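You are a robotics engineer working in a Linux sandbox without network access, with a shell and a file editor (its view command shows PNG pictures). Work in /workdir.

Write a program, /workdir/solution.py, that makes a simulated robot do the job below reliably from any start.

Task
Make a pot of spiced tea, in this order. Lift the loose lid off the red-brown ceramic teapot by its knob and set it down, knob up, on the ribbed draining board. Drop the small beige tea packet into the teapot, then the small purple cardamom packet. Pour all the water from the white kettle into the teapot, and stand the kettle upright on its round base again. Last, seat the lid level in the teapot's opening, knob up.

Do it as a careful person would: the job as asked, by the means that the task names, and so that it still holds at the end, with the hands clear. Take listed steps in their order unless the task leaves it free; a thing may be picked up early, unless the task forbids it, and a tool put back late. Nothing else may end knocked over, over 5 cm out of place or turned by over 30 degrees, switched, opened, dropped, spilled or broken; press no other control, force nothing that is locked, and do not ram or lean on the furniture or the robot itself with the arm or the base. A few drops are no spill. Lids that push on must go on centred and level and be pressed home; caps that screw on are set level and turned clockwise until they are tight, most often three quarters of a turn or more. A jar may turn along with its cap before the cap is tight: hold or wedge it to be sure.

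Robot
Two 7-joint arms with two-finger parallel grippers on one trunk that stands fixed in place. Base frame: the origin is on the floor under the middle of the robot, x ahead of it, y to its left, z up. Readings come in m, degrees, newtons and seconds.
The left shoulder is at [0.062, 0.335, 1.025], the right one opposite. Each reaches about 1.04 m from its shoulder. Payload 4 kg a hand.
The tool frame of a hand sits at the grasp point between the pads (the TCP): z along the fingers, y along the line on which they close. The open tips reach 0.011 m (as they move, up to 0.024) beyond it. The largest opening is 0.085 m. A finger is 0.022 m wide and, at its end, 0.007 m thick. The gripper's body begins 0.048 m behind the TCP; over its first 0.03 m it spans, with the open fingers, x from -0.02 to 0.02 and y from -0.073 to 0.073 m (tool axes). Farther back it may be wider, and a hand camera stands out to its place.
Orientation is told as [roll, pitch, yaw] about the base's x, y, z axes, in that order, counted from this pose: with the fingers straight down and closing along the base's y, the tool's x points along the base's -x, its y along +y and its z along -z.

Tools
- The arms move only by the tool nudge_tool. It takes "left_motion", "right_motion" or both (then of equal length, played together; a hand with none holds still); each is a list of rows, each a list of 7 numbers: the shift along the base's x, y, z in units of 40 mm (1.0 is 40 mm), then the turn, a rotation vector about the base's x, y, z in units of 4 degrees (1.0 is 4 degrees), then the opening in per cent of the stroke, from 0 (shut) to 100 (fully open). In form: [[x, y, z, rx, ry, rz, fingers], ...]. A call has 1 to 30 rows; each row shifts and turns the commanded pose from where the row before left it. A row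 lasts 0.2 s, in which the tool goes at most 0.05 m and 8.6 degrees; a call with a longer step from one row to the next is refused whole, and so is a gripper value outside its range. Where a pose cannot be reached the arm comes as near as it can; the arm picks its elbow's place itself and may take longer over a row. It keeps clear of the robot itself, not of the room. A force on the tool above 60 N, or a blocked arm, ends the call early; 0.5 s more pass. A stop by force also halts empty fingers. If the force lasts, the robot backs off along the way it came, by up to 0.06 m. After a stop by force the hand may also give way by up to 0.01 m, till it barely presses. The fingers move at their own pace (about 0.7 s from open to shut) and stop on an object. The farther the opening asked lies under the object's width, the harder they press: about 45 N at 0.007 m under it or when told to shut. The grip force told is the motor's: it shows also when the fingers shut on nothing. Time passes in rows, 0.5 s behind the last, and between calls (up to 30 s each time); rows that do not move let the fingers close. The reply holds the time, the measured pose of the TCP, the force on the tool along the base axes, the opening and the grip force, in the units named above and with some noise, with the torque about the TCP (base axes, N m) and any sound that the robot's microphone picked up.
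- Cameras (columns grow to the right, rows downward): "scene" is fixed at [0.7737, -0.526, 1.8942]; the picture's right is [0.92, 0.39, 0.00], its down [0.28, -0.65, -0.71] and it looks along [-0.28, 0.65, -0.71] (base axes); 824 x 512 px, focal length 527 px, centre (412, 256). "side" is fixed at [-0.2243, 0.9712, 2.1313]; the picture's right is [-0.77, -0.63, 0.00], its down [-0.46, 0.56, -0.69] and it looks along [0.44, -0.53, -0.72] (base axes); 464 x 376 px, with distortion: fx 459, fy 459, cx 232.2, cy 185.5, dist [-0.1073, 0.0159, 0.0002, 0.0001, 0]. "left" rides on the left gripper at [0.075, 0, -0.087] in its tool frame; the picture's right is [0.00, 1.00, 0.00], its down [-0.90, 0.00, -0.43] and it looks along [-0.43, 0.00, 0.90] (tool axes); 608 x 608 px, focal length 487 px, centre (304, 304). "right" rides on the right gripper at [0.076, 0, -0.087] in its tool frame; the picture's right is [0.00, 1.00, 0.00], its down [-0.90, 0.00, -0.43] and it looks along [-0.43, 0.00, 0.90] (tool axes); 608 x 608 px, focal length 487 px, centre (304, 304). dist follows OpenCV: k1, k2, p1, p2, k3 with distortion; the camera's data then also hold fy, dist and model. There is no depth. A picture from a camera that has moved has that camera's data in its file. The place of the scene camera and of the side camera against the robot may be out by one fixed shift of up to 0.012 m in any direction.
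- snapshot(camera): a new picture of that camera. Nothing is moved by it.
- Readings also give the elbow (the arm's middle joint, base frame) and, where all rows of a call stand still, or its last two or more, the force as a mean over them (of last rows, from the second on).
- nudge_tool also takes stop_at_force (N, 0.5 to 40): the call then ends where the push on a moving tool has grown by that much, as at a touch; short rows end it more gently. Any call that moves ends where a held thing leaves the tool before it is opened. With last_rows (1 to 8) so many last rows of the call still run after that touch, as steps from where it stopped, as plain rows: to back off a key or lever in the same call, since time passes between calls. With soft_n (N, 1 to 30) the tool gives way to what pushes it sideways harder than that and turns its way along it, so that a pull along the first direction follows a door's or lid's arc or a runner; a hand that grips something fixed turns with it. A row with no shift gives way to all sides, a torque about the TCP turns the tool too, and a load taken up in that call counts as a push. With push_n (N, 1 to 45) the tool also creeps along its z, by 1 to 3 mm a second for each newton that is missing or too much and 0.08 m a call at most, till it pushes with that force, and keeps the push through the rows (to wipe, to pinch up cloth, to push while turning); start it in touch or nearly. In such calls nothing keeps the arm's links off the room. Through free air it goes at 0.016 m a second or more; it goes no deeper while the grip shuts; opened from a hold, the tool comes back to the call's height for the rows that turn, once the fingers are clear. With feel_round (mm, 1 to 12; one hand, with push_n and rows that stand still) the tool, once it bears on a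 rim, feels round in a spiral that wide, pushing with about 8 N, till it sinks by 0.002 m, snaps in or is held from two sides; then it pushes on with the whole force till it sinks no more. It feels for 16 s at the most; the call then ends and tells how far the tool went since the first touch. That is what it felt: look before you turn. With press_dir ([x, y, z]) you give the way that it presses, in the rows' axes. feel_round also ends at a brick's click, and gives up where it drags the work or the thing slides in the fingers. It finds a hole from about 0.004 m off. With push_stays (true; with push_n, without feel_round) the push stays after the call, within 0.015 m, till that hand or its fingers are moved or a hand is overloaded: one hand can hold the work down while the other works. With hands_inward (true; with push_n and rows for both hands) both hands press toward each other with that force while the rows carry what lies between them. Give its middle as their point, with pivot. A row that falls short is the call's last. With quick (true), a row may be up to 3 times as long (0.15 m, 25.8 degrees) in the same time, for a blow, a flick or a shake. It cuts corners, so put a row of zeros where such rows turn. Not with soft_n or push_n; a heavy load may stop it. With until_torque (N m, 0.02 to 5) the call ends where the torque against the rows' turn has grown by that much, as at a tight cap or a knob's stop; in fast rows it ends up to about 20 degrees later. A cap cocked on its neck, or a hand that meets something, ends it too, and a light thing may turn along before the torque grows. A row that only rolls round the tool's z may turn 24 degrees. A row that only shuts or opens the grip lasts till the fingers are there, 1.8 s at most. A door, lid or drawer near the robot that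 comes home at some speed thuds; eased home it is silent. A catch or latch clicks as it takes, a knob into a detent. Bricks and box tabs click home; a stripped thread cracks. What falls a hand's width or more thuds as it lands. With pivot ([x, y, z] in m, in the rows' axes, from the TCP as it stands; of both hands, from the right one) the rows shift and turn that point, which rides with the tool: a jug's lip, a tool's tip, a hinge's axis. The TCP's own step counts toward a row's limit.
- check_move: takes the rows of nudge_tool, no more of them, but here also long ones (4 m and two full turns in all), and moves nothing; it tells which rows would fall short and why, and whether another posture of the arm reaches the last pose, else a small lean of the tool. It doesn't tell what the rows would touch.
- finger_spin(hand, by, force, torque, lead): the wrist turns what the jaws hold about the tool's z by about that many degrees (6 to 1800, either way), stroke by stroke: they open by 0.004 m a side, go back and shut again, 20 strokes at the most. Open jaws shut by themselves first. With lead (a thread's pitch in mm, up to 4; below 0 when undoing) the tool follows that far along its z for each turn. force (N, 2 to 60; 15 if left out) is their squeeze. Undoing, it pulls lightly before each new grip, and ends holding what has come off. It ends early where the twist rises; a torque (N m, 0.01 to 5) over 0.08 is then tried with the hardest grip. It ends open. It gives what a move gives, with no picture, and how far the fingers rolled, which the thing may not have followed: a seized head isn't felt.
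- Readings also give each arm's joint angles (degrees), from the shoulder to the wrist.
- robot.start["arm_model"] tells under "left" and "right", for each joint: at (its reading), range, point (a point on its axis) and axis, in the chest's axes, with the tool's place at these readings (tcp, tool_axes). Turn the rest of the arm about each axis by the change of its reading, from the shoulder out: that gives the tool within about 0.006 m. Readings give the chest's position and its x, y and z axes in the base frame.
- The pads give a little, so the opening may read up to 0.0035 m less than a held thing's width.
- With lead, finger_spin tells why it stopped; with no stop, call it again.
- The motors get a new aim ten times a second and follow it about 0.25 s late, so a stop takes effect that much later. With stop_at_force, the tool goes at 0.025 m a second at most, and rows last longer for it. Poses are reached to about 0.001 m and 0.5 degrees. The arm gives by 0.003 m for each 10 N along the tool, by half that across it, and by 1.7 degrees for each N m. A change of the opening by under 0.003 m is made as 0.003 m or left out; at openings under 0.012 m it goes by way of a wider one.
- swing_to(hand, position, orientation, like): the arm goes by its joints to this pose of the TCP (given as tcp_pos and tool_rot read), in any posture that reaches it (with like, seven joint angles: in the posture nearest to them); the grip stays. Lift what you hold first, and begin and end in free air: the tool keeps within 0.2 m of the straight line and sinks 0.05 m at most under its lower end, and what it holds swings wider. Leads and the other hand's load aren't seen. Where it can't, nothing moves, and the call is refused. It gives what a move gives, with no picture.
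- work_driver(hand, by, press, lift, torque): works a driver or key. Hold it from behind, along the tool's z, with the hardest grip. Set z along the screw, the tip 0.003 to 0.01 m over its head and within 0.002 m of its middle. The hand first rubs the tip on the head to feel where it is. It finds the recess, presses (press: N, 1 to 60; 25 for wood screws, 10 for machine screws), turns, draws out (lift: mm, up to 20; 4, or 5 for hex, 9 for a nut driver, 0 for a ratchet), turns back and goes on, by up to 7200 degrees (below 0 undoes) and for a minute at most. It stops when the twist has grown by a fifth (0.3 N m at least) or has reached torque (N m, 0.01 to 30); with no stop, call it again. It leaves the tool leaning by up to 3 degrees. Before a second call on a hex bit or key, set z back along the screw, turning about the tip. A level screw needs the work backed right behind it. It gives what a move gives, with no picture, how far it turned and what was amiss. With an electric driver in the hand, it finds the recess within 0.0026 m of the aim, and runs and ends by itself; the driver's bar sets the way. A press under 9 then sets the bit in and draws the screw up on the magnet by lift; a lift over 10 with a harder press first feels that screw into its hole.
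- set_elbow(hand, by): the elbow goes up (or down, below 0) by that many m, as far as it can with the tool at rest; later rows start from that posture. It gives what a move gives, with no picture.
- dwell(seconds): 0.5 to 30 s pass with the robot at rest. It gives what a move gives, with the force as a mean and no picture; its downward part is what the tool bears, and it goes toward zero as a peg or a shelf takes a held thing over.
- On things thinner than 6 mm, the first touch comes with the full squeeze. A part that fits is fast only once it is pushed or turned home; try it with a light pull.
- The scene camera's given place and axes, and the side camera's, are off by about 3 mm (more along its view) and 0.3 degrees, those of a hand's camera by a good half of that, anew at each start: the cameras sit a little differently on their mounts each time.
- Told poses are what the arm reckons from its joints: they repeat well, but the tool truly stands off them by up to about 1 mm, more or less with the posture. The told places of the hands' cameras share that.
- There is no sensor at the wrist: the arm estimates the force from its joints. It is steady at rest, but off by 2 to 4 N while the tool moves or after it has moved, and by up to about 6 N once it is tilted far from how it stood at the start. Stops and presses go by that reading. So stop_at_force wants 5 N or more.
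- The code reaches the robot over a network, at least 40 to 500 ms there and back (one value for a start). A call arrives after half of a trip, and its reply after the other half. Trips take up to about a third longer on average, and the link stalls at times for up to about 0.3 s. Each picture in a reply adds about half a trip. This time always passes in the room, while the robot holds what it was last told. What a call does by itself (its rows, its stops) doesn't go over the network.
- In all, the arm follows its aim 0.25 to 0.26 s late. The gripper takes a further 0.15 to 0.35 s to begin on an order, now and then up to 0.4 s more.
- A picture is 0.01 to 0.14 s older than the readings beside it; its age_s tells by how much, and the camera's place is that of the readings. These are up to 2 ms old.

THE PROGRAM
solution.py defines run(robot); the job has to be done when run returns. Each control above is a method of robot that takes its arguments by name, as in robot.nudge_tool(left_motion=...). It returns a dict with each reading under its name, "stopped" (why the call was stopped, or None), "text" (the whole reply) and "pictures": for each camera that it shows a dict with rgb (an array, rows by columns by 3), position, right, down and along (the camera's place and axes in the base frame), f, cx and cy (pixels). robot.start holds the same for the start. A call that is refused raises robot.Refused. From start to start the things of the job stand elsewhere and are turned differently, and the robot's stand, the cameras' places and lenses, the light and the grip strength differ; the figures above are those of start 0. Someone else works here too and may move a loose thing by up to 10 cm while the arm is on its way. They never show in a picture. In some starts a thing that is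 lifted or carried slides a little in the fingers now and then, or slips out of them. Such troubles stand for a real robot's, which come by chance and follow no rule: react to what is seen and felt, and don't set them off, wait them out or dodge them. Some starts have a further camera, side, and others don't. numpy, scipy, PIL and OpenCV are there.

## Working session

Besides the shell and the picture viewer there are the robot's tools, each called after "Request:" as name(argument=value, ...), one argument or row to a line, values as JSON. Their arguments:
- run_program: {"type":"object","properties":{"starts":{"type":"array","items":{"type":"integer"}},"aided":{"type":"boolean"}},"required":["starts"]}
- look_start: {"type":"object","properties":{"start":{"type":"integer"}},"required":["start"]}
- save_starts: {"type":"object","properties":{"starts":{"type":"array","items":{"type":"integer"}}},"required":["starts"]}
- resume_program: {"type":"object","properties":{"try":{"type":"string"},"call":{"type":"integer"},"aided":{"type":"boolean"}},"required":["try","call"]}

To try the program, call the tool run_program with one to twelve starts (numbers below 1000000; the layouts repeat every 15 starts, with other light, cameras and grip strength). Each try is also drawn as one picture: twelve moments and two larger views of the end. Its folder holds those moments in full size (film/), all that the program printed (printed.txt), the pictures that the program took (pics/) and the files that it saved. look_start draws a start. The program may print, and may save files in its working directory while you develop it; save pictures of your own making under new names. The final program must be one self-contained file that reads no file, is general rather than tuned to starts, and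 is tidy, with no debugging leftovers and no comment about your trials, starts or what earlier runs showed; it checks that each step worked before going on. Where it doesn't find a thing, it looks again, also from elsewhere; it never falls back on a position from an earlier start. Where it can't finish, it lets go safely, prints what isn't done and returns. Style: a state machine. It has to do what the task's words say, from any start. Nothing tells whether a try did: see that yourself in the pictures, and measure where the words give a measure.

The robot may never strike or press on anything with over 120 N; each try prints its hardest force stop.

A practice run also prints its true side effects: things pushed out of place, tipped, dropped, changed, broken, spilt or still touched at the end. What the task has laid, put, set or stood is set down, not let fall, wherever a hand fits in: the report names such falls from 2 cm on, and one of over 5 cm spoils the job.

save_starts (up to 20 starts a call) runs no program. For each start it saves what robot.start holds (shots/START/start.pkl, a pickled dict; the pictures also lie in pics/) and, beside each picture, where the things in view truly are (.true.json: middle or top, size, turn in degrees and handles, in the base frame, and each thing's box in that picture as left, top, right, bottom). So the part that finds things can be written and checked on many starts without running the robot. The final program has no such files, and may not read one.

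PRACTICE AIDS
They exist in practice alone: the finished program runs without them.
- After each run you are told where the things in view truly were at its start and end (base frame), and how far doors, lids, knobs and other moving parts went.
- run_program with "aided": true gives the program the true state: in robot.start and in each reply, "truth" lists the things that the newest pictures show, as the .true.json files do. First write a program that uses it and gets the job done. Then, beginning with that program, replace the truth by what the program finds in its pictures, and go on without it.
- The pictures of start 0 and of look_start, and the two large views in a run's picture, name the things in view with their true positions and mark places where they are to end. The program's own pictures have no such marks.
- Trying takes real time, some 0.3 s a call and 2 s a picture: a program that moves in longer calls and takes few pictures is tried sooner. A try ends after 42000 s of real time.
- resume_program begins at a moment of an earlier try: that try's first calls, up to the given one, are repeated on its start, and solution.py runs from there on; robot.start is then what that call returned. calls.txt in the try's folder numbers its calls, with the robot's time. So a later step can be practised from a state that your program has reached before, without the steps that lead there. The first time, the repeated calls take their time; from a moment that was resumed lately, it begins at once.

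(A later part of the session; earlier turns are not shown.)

View /workdir/v/m.png

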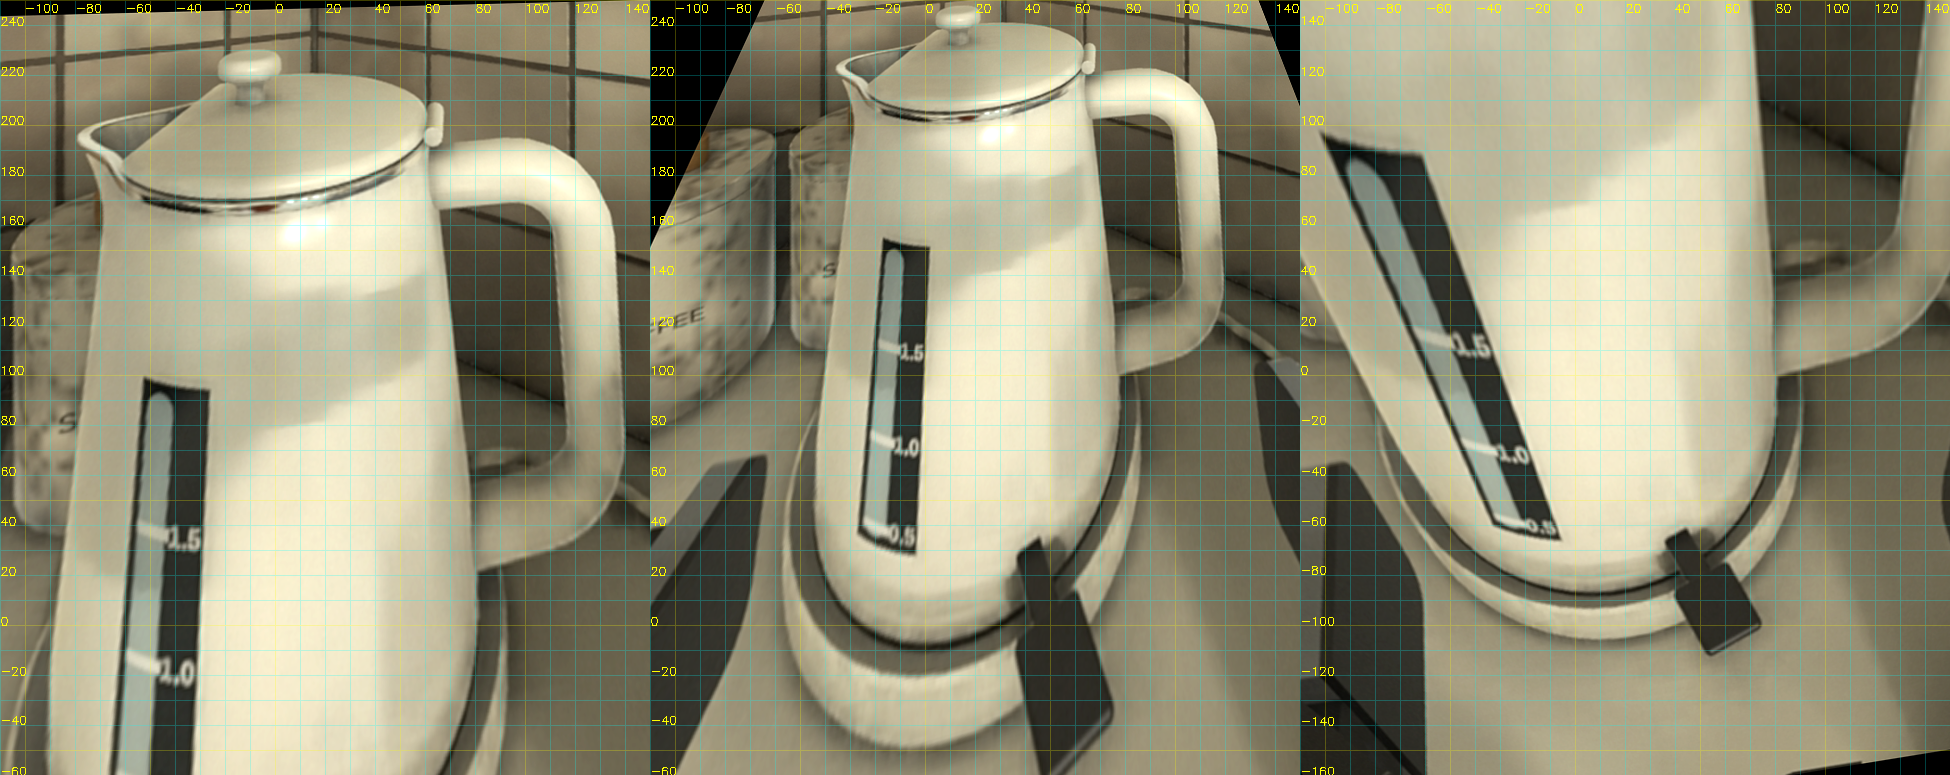

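```bash
cd /workdir; ls; ls src dev runs; cat src/a_base.py; cat src/c_pic.py
```

```text
build.sh
dev
e1.py
e2.py
e3.py
e4.py
e5.py
e6.py
e7.py
e8.py
pics
runs
shots
solution.py
src
start0
t1.py
t10.py
t11.py
t12.py
t2.py
t3.py
t4.py
t5.py
t6.py
t7.py
t8.py
t9.py
t_list.py
v
dev:
kin.py
mont.py
mv.py
rect.py

runs:
002_start0
003_start0
004_start0
005_start0
006_start0
007_start0
008_start1
008_start6
009_start20
009_start21
009_start22
009_start23
009_start24
009_start25
009_start26
009_start27
010_start22
010_start24
011_start22
011_start23
011_start24

src:
a_base.py
c_pic.py
"""Makes a pot of spiced tea with the left arm.

Lengths are in metres and angles in degrees, in the robot's base frame unless said otherwise.
"""
from collections import Counter
from typing import NamedTuple

import cv2
import numpy as np
from scipy.ndimage import map_coordinates
from scipy.optimize import least_squares
from scipy.spatial.transform import Rotation

# ---------------------------------------------------------------------------- geometry

UP = np.array([0.0, 0.0, 1.0])
FINGERS_DOWN = np.diag([-1.0, 1.0, -1.0])


def unit(vector):
    return vector / np.linalg.norm(vector, axis=-1, keepdims=True)


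def heading(azimuth):
    """Level unit vector."""
    return np.array([np.cos(np.radians(azimuth)), np.sin(np.radians(azimuth)), 0.0])


def azimuth_of(vector):
    return float(np.degrees(np.arctan2(vector[1], vector[0])))


def wrapped(angle):
    return (angle + 180.0) % 360.0 - 180.0


def apart(a, b):
    """Distance seen from above."""
    return np.linalg.norm(np.asarray(a)[..., :2] - np.asarray(b)[..., :2], axis=-1)


def at_height(point, z):
    return np.array([point[0], point[1], z])


def turn(*vector):
    """Rotation matrix of a rotation vector."""
    return Rotation.from_rotvec(vector, degrees=True).as_matrix()


def turn_between(a, b):
    """Rotation vector that takes the axes a to the axes b."""
    return Rotation.from_matrix(b @ a.T).as_rotvec(degrees=True)


class Pose(NamedTuple):
    """A place and a set of axes (the matrix's columns)."""
    place: np.ndarray
    axes: np.ndarray

    def point(self, local):
        return self.place + np.asarray(local) @ self.axes.T

    def local(self, point):
        return (np.asarray(point) - self.place) @ self.axes

    def then(self, other):
        """The pose `other`, which is given relative to this one."""
        return Pose(self.point(other.place), self.axes @ other.axes)

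    def inverse(self):
        return Pose(-self.place @ self.axes, self.axes.T)

    def shifted(self, shift):
        return Pose(self.place + shift, self.axes)

    def backed(self, distance):
        """Drawn back along its own z."""
        return self.shifted(-distance * self.axes[:, 2])


def hand_axes(azimuth, lean=0.0):
    """Fingers down, the camera on the side of `azimuth`; `lean` swings the tips that way."""
    return turn(0, 0, azimuth + 180) @ turn(0, lean, 0) @ FINGERS_DOWN


# ---------------------------------------------------------------------------- pictures


class Picture:
    """A camera's picture with its geometry and its colours."""

    def __init__(self, data):
        self.eye = np.array(data["position"], float)
        self.axes = np.array([data["right"], data["down"], data["along"]], float).T
        self.focal = np.array([data["f"], data.get("fy", data["f"])], float)
        self.centre = np.array([data["cx"], data["cy"]], float) - 0.5
        self.distortion = data.get("dist", (0.0, 0.0))[:2]
        self.rgb = cv2.GaussianBlur(np.asarray(data["rgb"], np.float32), (0, 0), 0.9)
        self.size = np.array(self.rgb.shape[1::-1])
        self.grey = self.rgb.mean(axis=2)
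        logs = np.log(self.rgb + 4.0)
        tint = logs[..., :2] - logs[..., 1:]
        pale = (self.grey >= 0.8 * np.percentile(self.grey, 70)) & (np.abs(tint).max(axis=2) < 0.35)
        if pale.any():
            tint -= np.median(tint[pale], axis=0)
        self.white = np.median(self.grey[pale]) if pale.any() else 128.0
        self.redness, self.yellowness = tint[..., 0], tint[..., 1]

    def _stretch(self, plane):
        square = (plane ** 2).sum(axis=-1, keepdims=True)
        return 1 + self.distortion[0] * square + self.distortion[1] * square ** 2

    def pixels(self, points):
        seen = (np.asarray(points) - self.eye) @ self.axes
        plane = seen[..., :2] / np.maximum(seen[..., 2:], 1e-3)
        return self.centre + self.focal * plane * self._stretch(np.clip(plane, -1.5, 1.5))

    def rays(self, pixels):
        plane = bent = (np.asarray(pixels, float) - self.centre) / self.focal
        for _ in range(6):
            plane = bent / self._stretch(plane)
        return unit(np.concatenate([plane, np.ones_like(plane[..., :1])], axis=-1) @ self.axes.T)

    def on_level(self, pixels, z):
        """Where the pixels' rays meet the height z."""
        rays = self.rays(pixels)
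        return self.eye + rays * (z - self.eye[2]) / np.minimum(rays[..., 2:], -1e-3)

    def within(self, pixels, margin=3):
        return ((pixels >= margin) & (pixels < self.size - margin)).all(axis=-1)

    def read(self, layer, pixels):
        return map_coordinates(layer, [pixels[..., 1], pixels[..., 0]], order=1, mode="nearest")

    def flat_view(self, layer, plane, half, step):
        """A layer as it lies on a plane, and the plane's x and y for each row and column."""
        ticks = np.arange(-half, half, step)
        grid = np.stack(np.meshgrid(ticks, ticks, [0.0], indexing="ij"), axis=-1)[:, :, 0]
        pixels = self.pixels(plane.point(grid)).astype(np.float32)
        return cv2.remap(layer.astype(np.float32), pixels, None, cv2.INTER_LINEAR), ticks

    def mask(self, colour):
        red, yellow = self.redness, self.yellowness
        if colour == "red":
            found = (red > 0.42) & (yellow > 0.0) & (self.rgb[..., 0] > 22)
        elif colour == "purple":
            found = (red > 0.15) & (yellow < -0.3) & (self.grey > 0.06 * self.white)
        else:
            found = ((red + 2 * yellow > 0.25) & (yellow > 0.08) & (red < 0.27) & (red < yellow + 0.03)
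                     & (self.grey > 0.55 * self.white))
        return cv2.morphologyEx(found.astype(np.uint8), cv2.MORPH_OPEN, np.ones((3, 3), np.uint8))
```

```bash
cd /workdir; cat build.sh; cat dev/kin.py; cat dev/mv.py; cat e6.py
```

```text
#!/bin/bash
cat dev/kin.py dev/mv.py $1 > solution.py
import numpy as np, pickle, json
from scipy.spatial.transform import Rotation as Rot
from scipy.optimize import least_squares
R0=np.diag([-1.,1,-1])
def rpy2R(rpy): return Rot.from_euler('xyz',rpy,degrees=True).as_matrix()@R0
def R2rpy(R): return Rot.from_matrix(R@R0).as_euler('xyz',degrees=True)
def rv(v): return Rot.from_rotvec(np.radians(v)).as_matrix()
class Arm:
    def __init__(s,start,hand='left'):
        m=start['arm_model'][hand]; c=np.array(start['chest position'])
        s.at=np.array(m['at']); s.rng=np.array(m['range']); s.pt=np.array(m['point'])+c
        s.ax=np.array(m['axis']); s.ax/=np.linalg.norm(s.ax,axis=1)[:,None]
        s.tcp=np.array(m['tcp'])+c; s.R=Rot.from_matrix(np.array(m['tool_axes']).T).as_matrix()
    def fk(s,q,full=False):
        R=np.eye(3);t=np.zeros(3);pts=[];axs=[]
        for i in range(7):
            pts.append(R@s.pt[i]+t);axs.append(R@s.ax[i])
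            Ri=rv(s.ax[i]*(q[i]-s.at[i])); ti=s.pt[i]-Ri@s.pt[i]
            t=R@ti+t;R=R@Ri
        if full: return R@s.tcp+t,R@s.R,np.array(pts),np.array(axs)
        return R@s.tcp+t,R@s.R
    def ik(s,p,R,q0,n=60,margin=1):
        q=np.array(q0,float)
        for it in range(n):
            P,Rr,pts,axs=s.fk(q,True)
            e=np.r_[p-P,0.3*Rot.from_matrix(R@Rr.T).as_rotvec()]
            if np.linalg.norm(e)<2e-5: break
            J=np.vstack([np.cross(axs,P-pts).T,0.3*axs.T])
            free=np.ones(7,bool)
            for _ in range(3):
                Jf=J*free
                dq=np.degrees(Jf.T@np.linalg.solve(Jf@Jf.T+1e-4*np.eye(6),e))
                m=np.abs(dq).max()
                if m>15: dq*=15/m
                bad=((q+dq<s.rng[:,0]+margin)&(dq<0))|((q+dq>s.rng[:,1]-margin)&(dq>0))
                if not bad.any(): break
                free&=~bad
            q=np.clip(q+dq,s.rng[:,0]+margin,s.rng[:,1]-margin)
        return q,np.linalg.norm(e)
def load(i): return pickle.load(open(f'/workdir/shots/{i}/start.pkl','rb'))
def truth(i):
    import glob
    th={}
    for f in glob.glob(f'/workdir/shots/{i}/pics/*.true.json'):
        for t in json.load(open(f))['things']: th[t['name']]=t
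    return th
def proj(c,P):
    d=np.asarray(P,float)-np.array(c['position'])
    z=d@np.array(c['along']); x=d@np.array(c['right'])/z; y=d@np.array(c['down'])/z
    if 'dist' in c:
        k=c['dist']; r2=x*x+y*y; g=1+k[0]*r2+k[1]*r2*r2; x=x*g;y=y*g
    return np.stack([c['cx']+c['f']*x,c['cy']+c.get('fy',c['f'])*y],-1)
def ray(c,uv):
    uv=np.asarray(uv,float)
    x=(uv[...,0]-c['cx'])/c['f'];y=(uv[...,1]-c['cy'])/c.get('fy',c['f'])
    if 'dist' in c:
        k=c['dist'];x0,y0=x,y
        for _ in range(8):
            r2=x*x+y*y; g=1+k[0]*r2+k[1]*r2*r2; x=x0/g;y=y0/g
    d=x[...,None]*np.array(c['right'])+y[...,None]*np.array(c['down'])+np.array(c['along'])
    return d/np.linalg.norm(d,axis=-1,keepdims=True)
def onz(c,uv,z):
    d=ray(c,uv);p=np.array(c['position']); return p+d*((z-p[2])/d[...,2])[...,None]
def tri(obs):
    A=np.zeros((3,3));b=np.zeros(3)
    for c,uv in obs:
        d=ray(c,uv);M=np.eye(3)-np.outer(d,d);A+=M;b+=M@np.array(c['position'])
    P=np.linalg.solve(A,b)
    return P,[np.linalg.norm(proj(c,P)-uv).round(1) for c,uv in obs]
def frame(z,x):
    z=np.array(z,float);z/=np.linalg.norm(z);x=np.array(x,float);x-=z*(x@z);x/=np.linalg.norm(x)
    return np.c_[x,np.cross(z,x),z]
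CAM=np.array([.075,0,-.087]); CR=np.array([[0,1,0],[-.9022,0,-.4315],[-.4315,0,.9022]]).T
def lookpose(c,t,up):
    al=np.array(t,float)-c; al/=np.linalg.norm(al); dn=np.array([0,0,-up],float); dn-=al*(dn@al); dn/=np.linalg.norm(dn)
    Rc=np.c_[np.cross(dn,al),dn,al]; R=Rc@CR.T; R=Rot.from_matrix(R).as_matrix()
    return np.array(c)-R@CAM,R
np.set_printoptions(precision=4,suppress=True,linewidth=200)
class M:
    def __init__(s,robot,hand='left'):
        s.r=robot;s.h=hand;s.last=robot.start;s.op=min(100,robot.start[hand+'_width']/.00085);s.n=0
    @property
    def p(s): return np.array(s.last[s.h+'_tcp_pos'])
    @property
    def R(s): return rpy2R(s.last[s.h+'_tool_rot'])
    @property
    def q(s): return np.array(s.last[s.h+'_joint angles'])
    def show(s,tag=''):
        l=s.last;h=s.h
        print(tag,'t',l['time_s'],'p',l[h+'_tcp_pos'],l[h+'_tool_rot'],'F',l[h+'_contact_force'],'T',l[h+'_wrist_torque'],'w',l[h+'_width'],l[h+'_grip_force'],'q',l[h+'_joint angles'],'stop',l['stopped'],list(l.get('pictures',{})),[k for k in l if 'sound' in k or 'hear' in k],flush=True)
    def rows(s,rows,tag='',**kw):
        for i in range(0,len(rows),30):
            s.last=s.r.nudge_tool(**{s.h+'_motion':[list(map(float,r)) for r in rows[i:i+30]]},**kw); s.show(tag)
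            if s.last['stopped']: break
        return s.last
    def go(s,p=None,R=None,op=None,v=.035,w=7,tag='',**kw):
        p=s.p if p is None else np.array(p,float); R=s.R if R is None else R
        if op is not None: s.op=op
        d=p-s.p; r=Rot.from_matrix(R@s.R.T).as_rotvec(degrees=True)
        n=int(max(1,np.ceil(np.linalg.norm(d)/v),np.ceil(np.linalg.norm(r)/w)))
        return s.rows([[*(d/n/.04),*(r/n/4),s.op]]*n,tag,**kw)
    def grip(s,op,n=1,tag='grip'):
        s.op=op; return s.rows([[0,0,0,0,0,0,op]]*n,tag)
    def snap(s,cam,name):
        r=s.r.snapshot(camera=cam); c=r['pictures'][cam]
        pickle.dump(dict(c,reply={k:v for k,v in r.items() if k!='pictures'}),open(f'{name}.pkl','wb'))
        return c
def Rk(psi,th): return rv([0,0,psi+180])@rv([0,-th,0])
LIP=np.array([-.081,0,.194])
def gR(phi,up=1,yaw=0):
    f=np.radians(phi); return rv([0,0,yaw])@frame([0,np.cos(f),-np.sin(f)],[0,0,up])
def T(m,name,cam='scene',save=None):
    r=m.r.snapshot(camera=cam)
    if save: pickle.dump(dict(r['pictures'][cam],reply={k:v for k,v in r.items() if k!='pictures'}),open(f'{save}.pkl','wb'))
    for t in r.get('truth',[]):
        if t['name']==name: return t
def swing(m,p,R,like,tag='swing'):
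    m.last=m.r.swing_to(hand=m.h,position=list(map(float,p)),orientation=list(map(float,R2rpy(R))),like=list(map(float,like))); m.show(tag)
UP=np.array([0,0,1.]);SH=np.array([.062,.335,1.025])
def hd(az): a=np.radians(az); return np.array([np.cos(a),np.sin(a),0])
def tool(az,lean):
    l=np.radians(lean);d=hd(az)
    return frame(d*np.sin(l)-UP*np.cos(l),d*np.cos(l)+UP*np.sin(l))
def reach(w): return .024-.057*(1-np.sqrt(1-(w/.114-.1045)**2))
def run(robot):
    import builtins
    LOG=open('log.txt','w')
    def print(*a,**k): builtins.print(*a,file=LOG,flush=True)
    m=M(robot);A=Arm(robot.start);TR={t['name']:t for t in robot.start['truth']};cnt=[0]
    def show(tag=''):
        l=m.last
        if l['stopped'] or tag.startswith('!'): print(tag,'t',l['time_s'],'p',l['left_tcp_pos'],'F',l['left_contact_force'],'w',l['left_width'],l['left_grip_force'],'q',np.round(l['left_joint angles']),'stop',l['stopped'],flush=True)
    m.show=show
    def snap(tag,cam='left'):
        cnt[0]+=1;r=robot.snapshot(camera=cam);c=r['pictures'][cam]
        for t in r.get('truth',[]):
            o=TR.get(t['name'])
            if o and 'centre' in t and t['name'] in('teapot','teapot lid','assam packet','cardamom packet','kettle') and t['name']!=held[0]:
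                d=np.linalg.norm(np.array(o['centre'])-t['centre'])
                if d>.003: print('   moved',tag,t['name'],o['centre'],'->',t['centre'],t['yaw'],t['tilt'],'hand',m.p)
            TR[t['name']]=t
        pickle.dump(dict(c,truth=dict(TR),seen=[t['name'] for t in r.get('truth',[])],p=m.p,R=m.R,w=m.last['left_width']),open(f'{cnt[0]:02d}_{tag}.pkl','wb'))
    held=[None]
    C=lambda n:np.array(TR[n]['centre'])
    def cam(c,az,l): R=tool(az,l); return np.array(c)-R@CAM,R
    def go(p,R=None,**kw):
        m.go(p,R,**kw)
        if not m.last['stopped'] and np.linalg.norm(m.p-p)>.004: print('SHORT',p,m.p,m.q)
    def sw(p,R,tag='',like=None):
        w=p-R[:,2]*.309-SH;b=np.degrees(np.arctan2(w[1],w[0]));az=np.degrees(np.arctan2(-R[0,1],R[1,1]))+180
        az=np.degrees(np.arctan2(R[1,0]+R[1,2],R[0,0]+R[0,2]))
        swing(m,p,R,like or [-b,20,0,90,0,70,b-az],tag)
    sw(*cam((.33,.42,1.37),0,35),'!home');snap('spot')
    sw(*cam((.42,.08,1.38),0,38),'!board');snap('sboard')
    B=np.array(TR['draining board']['top']);o=B-[.5,.085,.918]
    def take_lid():
        for k in range(3):
            c=C('teapot lid');foot=c[2]-.02
            m.grip(60);sw(np.array([c[0],c[1],foot+.05+.10]),tool(0,0),'!lidhi');snap('lidhi')
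            if np.linalg.norm(C('teapot lid')-c)>.003: continue
            go([c[0],c[1],foot+.05+.035]);snap('lidlo')
            if np.linalg.norm(C('teapot lid')-c)>.003: continue
            go([c[0],c[1],foot+.0495],v=.015);m.grip(0,1,'!lid');held[0]='teapot lid'
            go(m.p+UP*.06,v=.02);return
    take_lid()
    g=[np.array([x,y,0])+o for x in np.arange(.40,.56,.02) for y in np.arange(.02,.17,.02)]
    s=max(g,key=lambda s:min(np.linalg.norm((s-C(n))[:2]) for n in('assam packet','cardamom packet')))
    go(s+UP*1.13,v=.03);go(s+UP*1.0,v=.03);snap('lidheld');print('lid in hand',C('teapot lid')-m.p)
    go(s+UP*.973,v=.015);m.go(s+UP*.9665,v=.002,stop_at_force=8,tag='!set');m.grip(60,1);held[0]=None;TR['teapot lid']['centre']=list(s+UP*.938)
    go(s+UP*1.07,v=.03);snap('lidset')
    for n in('assam packet','cardamom packet'):
        for k in range(4):
            c=C(n);opts=[]
            for j in range(4):
                az=(TR[n]['yaw']+90*j+180)%360-180;R=tool(az,25);p=c-R[:,2]*.02
                q,e=A.ik(p,R,[0,20,0,90,0,70,np.clip(-az,-150,150)],n=200);d=np.linalg.norm(p-R[:,2]*.309-SH)
                pts=p+np.array([[0,.073,-.06],[0,-.073,-.06],[.1,0,-.087]])@R.T
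                if e<1e-3 and d<.70 and abs(q[6])<150: opts.append((abs(d-.5)+10*max(0,pts[:,1].max()-o[1]-.27),az,.05 if j%2 else .058))
            _,az,w=min(opts);R=tool(az,25);L=.108-w
            tip=np.array([c[0],c[1],.918+.0066])-.006*hd(az);p=tip-R[:,2]*reach(w)
            op=(w+.02)/.00085
            m.grip(op);sw(p+UP*.08-R[:,2]*.10,R,'!pkhi');snap('pkhi')
            if np.linalg.norm(C(n)-c)>.003: continue
            go(p-R[:,2]*.045,R);snap('pklo')
            if np.linalg.norm(C(n)-c)>.003: continue
            go(p,R,v=.015);m.grip((w-.003)/.00085,1,f'!{n} az{az} w{w}');held[0]=n
            go(p-R[:,2]*.06,R,v=.02);snap('pkheld');show('!lifted');print('  in hand',(C(n)-m.p)@m.R,'tilt',TR[n]['tilt'],'plan',(c-p)@R);break
        go(p+UP*.08-R[:,2]*.12,R)
        mouth=lambda:np.array([*(C('teapot')+.004*hd(TR['teapot']['yaw']))[:2],1.029])
        sw(mouth()+UP*.13+hd(90)*.04,tool(-90,0),'!mouth');snap('mouth')
        R2=tool(-90,-45);ct=(c-p)@R
        p2=mouth()+UP*(L/2*.94+.0024-.012)-R2@ct
        go(p2+UP*.04,R2,w=8);snap('predrop');go(p2,v=.015,tag='!drop');m.grip((w+.015)/.00085,2);
        go(p2+UP*.05);go(mouth()+UP*.1+hd(90)*.04,tool(-90,15),op=100,w=8);snap('inpot');print('  dropped',C(n)-mouth(),TR[n]['tilt'])
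    held[0]=None
    KL=[-36,19,-39,107,95,33,-101];go(m.p+UP*.06);sw(*cam((.48,.42,1.33),40,72),'!k0',KL);snap('k0')
    O=np.array([.674,.651,.926])+o;G=np.array([.123,0,.135]);g=rv([0,-3,0])@gR(30);Gc=G+g[:,2]*.004;K0=Rk(120,0)
    p,R=lookpose(O+K0@[.07,-.24,.29],O+K0@[.03,0,.07],1);sw(p,R,'!k1',KL);snap('k1')
    R=K0@g;p=O+K0@G
    pre=p-R[:,2]*.10;q,e=A.ik(pre,R,[-36,19,-39,107,95,33,-101]);m.op=60
    m.grip(60);sw(pre,R,'!pre',KL);snap('kpre')
    go(p-R[:,2]*.04,R,v=.02);snap('knear')
    go(O+K0@Gc,R,v=.02);m.grip(0,1,'!kettle');snap('kclosed');held[0]='kettle'
    def K(o,Rr,**kw): go(o+Rr@Gc,Rr@g,**kw)
    def ktruth(tag):
        for cm in('side','scene'):
            if cm in robot.start['pictures']:
                snap(tag+cm,cm);t=TR['kettle'];Rr=m.R@g.T;print('  ',tag,'kettle err',(np.array(t['centre'])-(m.p-Rr@Gc+Rr@[.032,0,.098]))@Rr,t['tilt'],t['yaw'],'w',m.last['left_width']);break
    K(O+[0,0,.04],K0,v=.01,tag='!lift');snap('klift');ktruth('klift')
    K(O+[-.1,-.08,.14],K0,v=.025)
    sp=(TR['teapot']['yaw']+180)%360;psi=max((60,70,80,90),key=lambda a:min(40,abs((a+180-sp+180)%360-180))-abs(a-80)*.1);tp=mouth()
    def at(th,h,b): R=Rk(psi,th); return tp+[0,0,h]-b*hd(psi)-R@LIP,R
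    W=((15,.23,.04),(30,.17,.03),(45,.115,.02),(55,.08,.015))
    for a in W: K(*at(*a),v=.025,w=4)
    show(f'!psi{psi}');snap('k55');ktruth('k55');snap('k55scene','scene')
    for a in W[-2::-1]: K(*at(*a),v=.025,w=4)
    K(O+[-.1,-.08,.14],K0,v=.025,w=4);K(O+[0,0,.03],K0,v=.025);snap('kback');ktruth('kback')
    K(O+[0,0,.008],K0,v=.01);m.go(O+K0@Gc-UP*.006,v=.002,stop_at_force=15,tag='!kset');print('  set err',m.p-(O+K0@Gc))
    m.grip(60,1);go(pre,R,v=.02);snap('kdone');held[0]=None;print('  kettle',C('kettle')-O,TR['kettle']['yaw'],TR['kettle']['tilt'])
    go(m.p+[-.08,-.08,.08])
    take_lid();snap('lidheld2');d=C('teapot lid')-m.p;print('lid in hand',d)
    go([*m.p[:2],1.14]);go(mouth()+UP*.12+hd(-90)*.0+hd(0)*-.07,v=.035);snap('mouth2')
    t=mouth()+UP*.01-d;go(t+UP*.03);go(t+UP*.014,v=.01);m.go(t-UP*.002,v=.002,stop_at_force=8,tag='!seat');print('  seat err',m.p-t)
    m.grip(60,1);go(m.p+UP*.1);snap('end');print('  lid',C('teapot lid')-mouth(),TR['teapot lid']['tilt']);show('!end')
```

```bash
cd /workdir; cat e8.py; cat dev/mont.py dev/rect.py; ls runs/009_start20 runs/009_start20/* | head -120; cat runs/009_start20/log.txt
```

```text
UP=np.array([0,0,1.])
def run(robot):
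    import builtins
    LOG=open('log.txt','w')
    def print(*a,**k): builtins.print(*a,file=LOG,flush=True)
    m=M(robot);m.show=lambda tag='':(m.last['stopped'] and print('   stop',tag,m.last['stopped'][:80]))
    TR={t['name']:t for t in robot.start['truth']}
    def K():
        for cam in('left','side','scene'):
            if cam in robot.start['pictures']:
                t=T(m,'kettle',cam)
                if t: return t
    t=TR['kettle'];KL=[-36,19,-39,107,95,33,-101]
    m.grip(60);swing(m,np.array([.45,.4,1.25]),Rk(120,0)@gR(35),KL)
    for k in range(6):
        ph=(22,22,30)[k%3];G,g,dz=np.array([.1227,0,.142]),rv([0,-3,0])@gR(ph),.005
        K0=Rk(t['yaw']+180,0);O=np.array(t['centre'])-K0@[.032,0,.098];R=K0@g;Gc=G+g[:,2]*dz;p=O+K0@Gc
        m.go(p-R[:,2]*.10,R,op=55);F0=np.array(m.last['left_contact_force']);m.go(p,R,v=.02,tag='in');print(ph,'F in',np.array(m.last['left_contact_force'])-F0)
        m.grip(0,1)
        def rep(tag):
            t1=K();Rr=m.R@g.T;o=m.p-Rr@Gc
            print('  ',tag,m.last['time_s'],'w',m.last['left_width'],'handle',((np.array(t1['handles'][0])-o)@Rr*1000).round(),'centre',((np.array(t1['centre'])-o)@Rr*1000).round(),'tilt',t1['tilt'],t1['yaw'])
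            return m.last['left_width']>.02 and not m.last['stopped']
        rep('closed')
        for z in (.04,.08,.04,.08,.03):
            m.go(p+UP*z,R,v=.01)
            if not rep(z): return
        m.go(p-UP*.006,R,v=.003,stop_at_force=15,tag='set');m.grip(55,1);m.go(m.p-R[:,2]*.10,R,v=.02);t=K();print('  down',t['centre'],t['yaw'],t['tilt'])
import sys,pickle,numpy as np
from PIL import Image,ImageDraw
def img(f): return Image.fromarray(pickle.load(open(f,'rb'))['rgb']) if f.endswith('.pkl') else Image.open(f).convert('RGB')
def mont(files,out,n=3,sz=None):
    ims=[img(f) if isinstance(f,str) else (Image.fromarray(f) if isinstance(f,np.ndarray) else f) for f in files]
    if sz: ims=[i.resize((sz,int(i.height*sz/i.width)),Image.LANCZOS) for i in ims]
    w=max(i.width for i in ims);h=max(i.height for i in ims)
    W=Image.new('RGB',(w*min(n,len(ims)),h*((len(ims)+n-1)//n)))
    for k,i in enumerate(ims):
        W.paste(i,(k%n*w,k//n*h))
        if isinstance(files[k],str): ImageDraw.Draw(W).text((k%n*w+3,k//n*h+3),files[k].split('/')[-1],fill=(255,255,0))
    W.save(out)
if __name__=='__main__': mont(sys.argv[3:],'/workdir/v/m.png',int(sys.argv[1]),int(sys.argv[2]) or None)
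import cv2,numpy as np,pickle
from kin import *
def L(f): return pickle.load(open(f,'rb'))
def rectify(c,O,U,V,ur,vr,res=.0003,grid=.01,gain=1):
    u=np.arange(ur[0],ur[1],res);v=np.arange(vr[1],vr[0],-res)
    P=np.array(O)+u[None,:,None]*np.array(U)+v[:,None,None]*np.array(V)
    uv=(proj(c,P)-.5).astype(np.float32)
    im=cv2.remap(c['rgb'],uv[...,0],uv[...,1],cv2.INTER_CUBIC)
    im=np.clip(im*float(gain),0,255).astype(np.uint8)
    if grid:
        o=im.copy()
        for k in range(int(np.ceil(ur[0]/grid)),int(ur[1]/grid)+1):
            x=int(round((k*grid-ur[0])/res)); cv2.line(o,(x,0),(x,len(v)),(0,255,255) if k%5 else (255,255,0),1)
        for k in range(int(np.ceil(vr[0]/grid)),int(vr[1]/grid)+1):
            y=int(round((vr[1]-k*grid)/res)); cv2.line(o,(0,y),(len(u),y),(0,255,255) if k%5 else (255,255,0),1)
        im=cv2.addWeighted(im,.75,o,.25,0)
        for k in range(int(np.ceil(ur[0]/grid)),int(ur[1]/grid)+1):
            if k%2==0: cv2.putText(im,'%d'%round(k*grid*1000),(int((k*grid-ur[0])/res),12),0,.4,(255,255,0))
        for k in range(int(np.ceil(vr[0]/grid)),int(vr[1]/grid)+1):
            if k%2==0: cv2.putText(im,'%d'%round(k*grid*1000),(0,int((vr[1]-k*grid)/res)),0,.4,(255,255,0))
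    return im
runs/009_start20/01_spot.pkl
runs/009_start20/02_sboard.pkl
runs/009_start20/03_lidhi.pkl
runs/009_start20/04_lidlo.pkl
runs/009_start20/05_lidheld.pkl
runs/009_start20/06_lidset.pkl
runs/009_start20/07_pkhi.pkl
runs/009_start20/08_pklo.pkl
runs/009_start20/09_pkheld.pkl
runs/009_start20/10_mouth.pkl
runs/009_start20/11_predrop.pkl
runs/009_start20/12_inpot.pkl
runs/009_start20/13_pkhi.pkl
runs/009_start20/14_pklo.pkl
runs/009_start20/15_pkheld.pkl
runs/009_start20/16_mouth.pkl
runs/009_start20/17_predrop.pkl
runs/009_start20/18_inpot.pkl
runs/009_start20/19_k0.pkl
runs/009_start20/20_k1.pkl
runs/009_start20/21_kpre.pkl
runs/009_start20/22_knear.pkl
runs/009_start20/23_kclosed.pkl
runs/009_start20/24_klift.pkl
runs/009_start20/25_kliftside.pkl
runs/009_start20/26_k55.pkl
runs/009_start20/27_k55side.pkl
runs/009_start20/28_k55scene.pkl
runs/009_start20/29_kback.pkl
runs/009_start20/30_kbackside.pkl
runs/009_start20/31_kdone.pkl
runs/009_start20/32_lidhi.pkl
runs/009_start20/33_lidlo.pkl
runs/009_start20/34_lidheld2.pkl
runs/009_start20/35_mouth2.pkl
runs/009_start20/36_end.pkl
runs/009_start20/calls.txt
runs/009_start20/film.png
runs/009_start20/log.txt
runs/009_start20/printed.txt
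runs/009_start20/solution.py

runs/009_start20:
01_spot.pkl
02_sboard.pkl
03_lidhi.pkl
04_lidlo.pkl
05_lidheld.pkl
06_lidset.pkl
07_pkhi.pkl
08_pklo.pkl
09_pkheld.pkl
10_mouth.pkl
11_predrop.pkl
12_inpot.pkl
13_pkhi.pkl
14_pklo.pkl
15_pkheld.pkl
16_mouth.pkl
17_predrop.pkl
18_inpot.pkl
19_k0.pkl
20_k1.pkl
21_kpre.pkl
22_knear.pkl
23_kclosed.pkl
24_klift.pkl
25_kliftside.pkl
26_k55.pkl
27_k55side.pkl
28_k55scene.pkl
29_kback.pkl
30_kbackside.pkl
31_kdone.pkl
32_lidhi.pkl
33_lidlo.pkl
34_lidheld2.pkl
35_mouth2.pkl
36_end.pkl
calls.txt
film
film.png
log.txt
pics
printed.txt
solution.py

runs/009_start20/film:
00_0s.png
01_18s.png
02_36s.png
03_47s.png
04_66s.png
05_78s.png
06_96s.png
07_118s.png
08_144s.png
09_161s.png
10_192s.png
11_207s.png

runs/009_start20/pics:
000_left.json
000_left.png
000_right.json
000_right.png
000_scene.json
000_scene.png
000_side.json
000_side.png
003_left.json
003_left.png
006_left.json
006_left.png
010_left.json
010_left.png
012_left.json
012_left.png
020_left.json
020_left.png
!home t 11.5 p [0.318, 0.42, 1.2555] F [0.6, -0.5, 2.1] w 0.0851 0.0 q [-45. -25.   1.  96. -24.  84.  44.] stop None
!board t 18.0 p [0.4143, 0.0805, 1.2651] F [0.1, -2.5, 1.6] w 0.0851 0.1 q [ 30.  -1. -26.  79.  31.  79. -55.] stop None
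!lidhi t 24.7 p [0.3978, 0.4432, 1.1693] F [1.9, -1.6, 1.0] w 0.0511 0.0 q [-18.   6.   0.  77.   0.  97.  19.] stop None
!lid t 30.5 p [0.3978, 0.4427, 1.0686] F [0.9, -0.3, 1.8] w 0.0196 29.9 q [-18.   7.   0.  95.   0.  78.  18.] stop None
lid in hand [-0.0002  0.0001 -0.0296]
!set t 42.1 p [0.6105, 0.1601, 0.9675] F [0.7, 0.5, 1.8] w 0.0193 29.8 q [ 13.  40.  -9.  63.   6.  77. -21.] stop None
!pkhi t 52.1 p [0.58, 0.0794, 1.113] F [2.2, -0.5, 2.4] w 0.0779 0.0 q [ 12.  24.  -6.  68. -18.  72.  54.] stop None
!assam packet az-67.0 w0.058 t 57.9 p [0.596, 0.0406, 0.9409] F [0.8, -0.8, 2.9] w 0.0576 6.6 q [ 15.  35.  -8.  84. -18.  46.  57.] stop None
!lifted t 59.5 p [0.5869, 0.0645, 0.9969] F [0.1, -1.8, -0.1] w 0.0576 5.6 q [ 12.  30.  -8.  82. -18.  53.  58.] stop None
  in hand [ 0.0067 -0.0004  0.0207] tilt 1 plan [ 0.0056 -0.      0.0213]
!mouth t 65.9 p [0.3983, 0.4824, 1.1596] F [3.0, 0.5, 0.9] w 0.0576 5.8 q [-24.   8.   1.  77.  -0.  95. 114.] stop None
!drop t 70.3 p [0.3989, 0.4315, 1.0611] F [-1.6, 0.7, -0.7] w 0.0576 6.2 q [  3.  13. -19. 107.  45.  84.  53.] stop None
  dropped [ 0.0002  0.0103 -0.104 ] 0
!pkhi t 81.2 p [0.5181, 0.1415, 1.114] F [4.3, -0.2, 0.6] w 0.07 0.1 q [ -1.  30. -16.  60. -16.  96. 100.] stop None
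!cardamom packet az-115.0 w0.05 t 87.4 p [0.4993, 0.1024, 0.9433] F [0.9, -0.2, 3.5] w 0.0497 6.3 q [  2.  35. -17.  85. -16.  66. 105.] stop None
!lifted t 89.1 p [0.5111, 0.1253, 0.9976] F [1.6, 0.6, 0.4] w 0.0497 6.1 q [ -1.  32. -18.  78. -16.  76. 105.] stop None
  in hand [ 0.0059 -0.0001  0.0221] tilt 0 plan [ 0.0056 -0.      0.0229]
!mouth t 93.6 p [0.3977, 0.4836, 1.1593] F [1.5, -1.9, 0.3] w 0.0497 6.4 q [-28.   8.  -4.  77.   0.  95. 114.] stop None
!drop t 98.1 p [0.398, 0.4303, 1.0668] F [0.8, 0.1, -1.4] w 0.0497 5.4 q [  3.  13. -20. 107.  45.  86.  53.] stop None
  dropped [-0.0008  0.0153 -0.09  ] 0
!k0 t 117.8 p [0.5264, 0.4583, 1.232] F [-2.3, -1.6, 0.4] w 0.0851 0.1 q [ -12.   -6.  -23.  117.   83.   47. -103.] stop None
!k1 t 121.0 p [0.5994, 0.5104, 1.1196] F [-4.6, -1.4, 0.1] w 0.0851 0.0 q [ -25.   16.  -32.  122.  116.   53. -134.] stop None
!pre t 126.0 p [0.7094, 0.5033, 1.1112] F [-0.4, -2.8, 0.7] w 0.0511 0.0 q [ -32.   24.  -36.   99.   93.   33. -100.] stop None
!kettle t 132.4 p [0.7877, 0.5464, 1.0589] F [-2.4, -1.1, -0.4] w 0.0229 29.8 q [-30.  38. -32.  87. 100.  31. -99.] stop None
!lift t 134.8 p [0.7898, 0.5456, 1.0975] F [-1.4, 0.2, -10.6] w 0.0259 29.9 q [-30.  35. -34.  83.  89.  32. -88.] stop None
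   klift kettle err [ 0.0053 -0.0024 -0.0113] 7 -59.0 w 0.0259
!psi80 t 149.3 p [0.3708, 0.2635, 1.2417] F [0.5, -2.8, -8.7] w 0.0223 29.7 q [ 31. -43.  33. 131. -42.  32.   7.] stop None
   k55 kettle err [ 0.0011  0.0022 -0.0035] 55 -102.0 w 0.0223
   kback kettle err [ 0.0043  0.0012 -0.0152] 6 -61.0 w 0.0245
!kset t 168.8 p [0.7879, 0.5441, 1.0676] F [-1.9, -3.6, -4.7] w 0.0229 29.8 q [-30.  37. -33.  87.  99.  32. -98.] stop stopped in row 9 (left hand): the force on the tool changed by as much as was asked; the commanded pose now lies on the row's line, as far along as the tool got
  set err [-0.0007 -0.002   0.0086]
  kettle [ 0.021 -0.027  0.098] -62.0 0
!lidhi t 182.1 p [0.6113, 0.1603, 1.0679] F [0.5, 0.6, 0.4] w 0.0511 0.0 q [ 21.  39.  10.  47.  -6.  95. -13.] stop None
!lid t 187.9 p [0.6117, 0.1596, 0.9679] F [0.1, -1.7, 0.3] w 0.0193 29.6 q [ 22.  40.  10.  63.  -6.  78. -13.] stop None
lid in hand [-0.001   0.0015 -0.0298]
!seat t 203.0 p [0.3997, 0.4416, 1.0687] F [1.6, 0.1, 2.3] w 0.0193 30.2 q [-2.  7. 19. 96. -2. 78. 21.] stop None
  seat err [-0.0001  0.0004 -0.0001]
  lid [ 0.0002 -0.0007  0.01  ] 0
!end t 206.1 p [0.3996, 0.4411, 1.1666] F [2.5, -1.3, -0.5] w 0.0511 0.1 q [-2.  6. 19. 78. -2. 96. 21.] stop None
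```

View /workdir/start0/pics/000_scene.png

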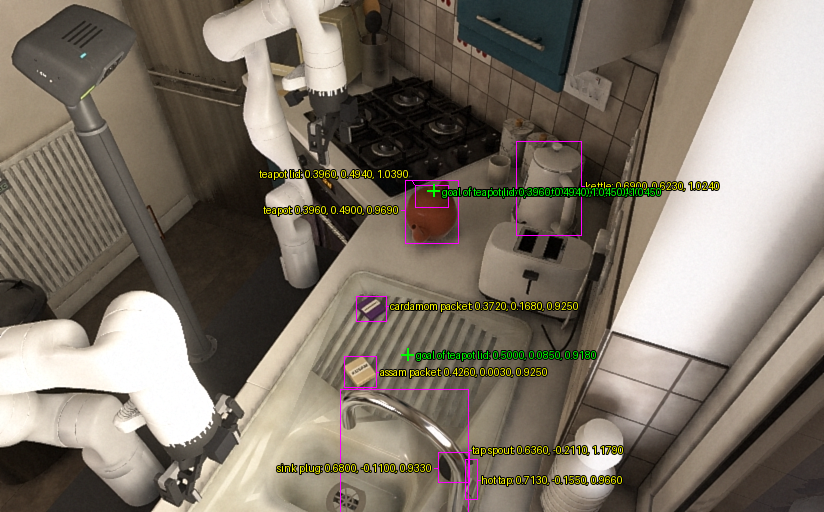

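```bash
cd /workdir; r=runs/009_start20; python3 dev/mont.py 4 400 $r/01_*.pkl $r/02_*.pkl $r/03_*.pkl $r/04_*.pkl $r/05_*.pkl $r/06_*.pkl $r/07_*.pkl $r/08_*.pkl $r/09_*.pkl $r/10_*.pkl $r/11_*.pkl $r/12_*.pkl; cp v/m.png v/m1.png; python3 dev/mont.py 4 400 $r/19_*.pkl $r/20_*.pkl $r/21_*.pkl $r/22_*.pkl $r/23_*.pkl $r/24_*.pkl $r/26_*.pkl $r/28_*.pkl $r/31_*.pkl $r/34_*.pkl $r/35_*.pkl $r/36_*.pkl
```

```text
(no output)
```

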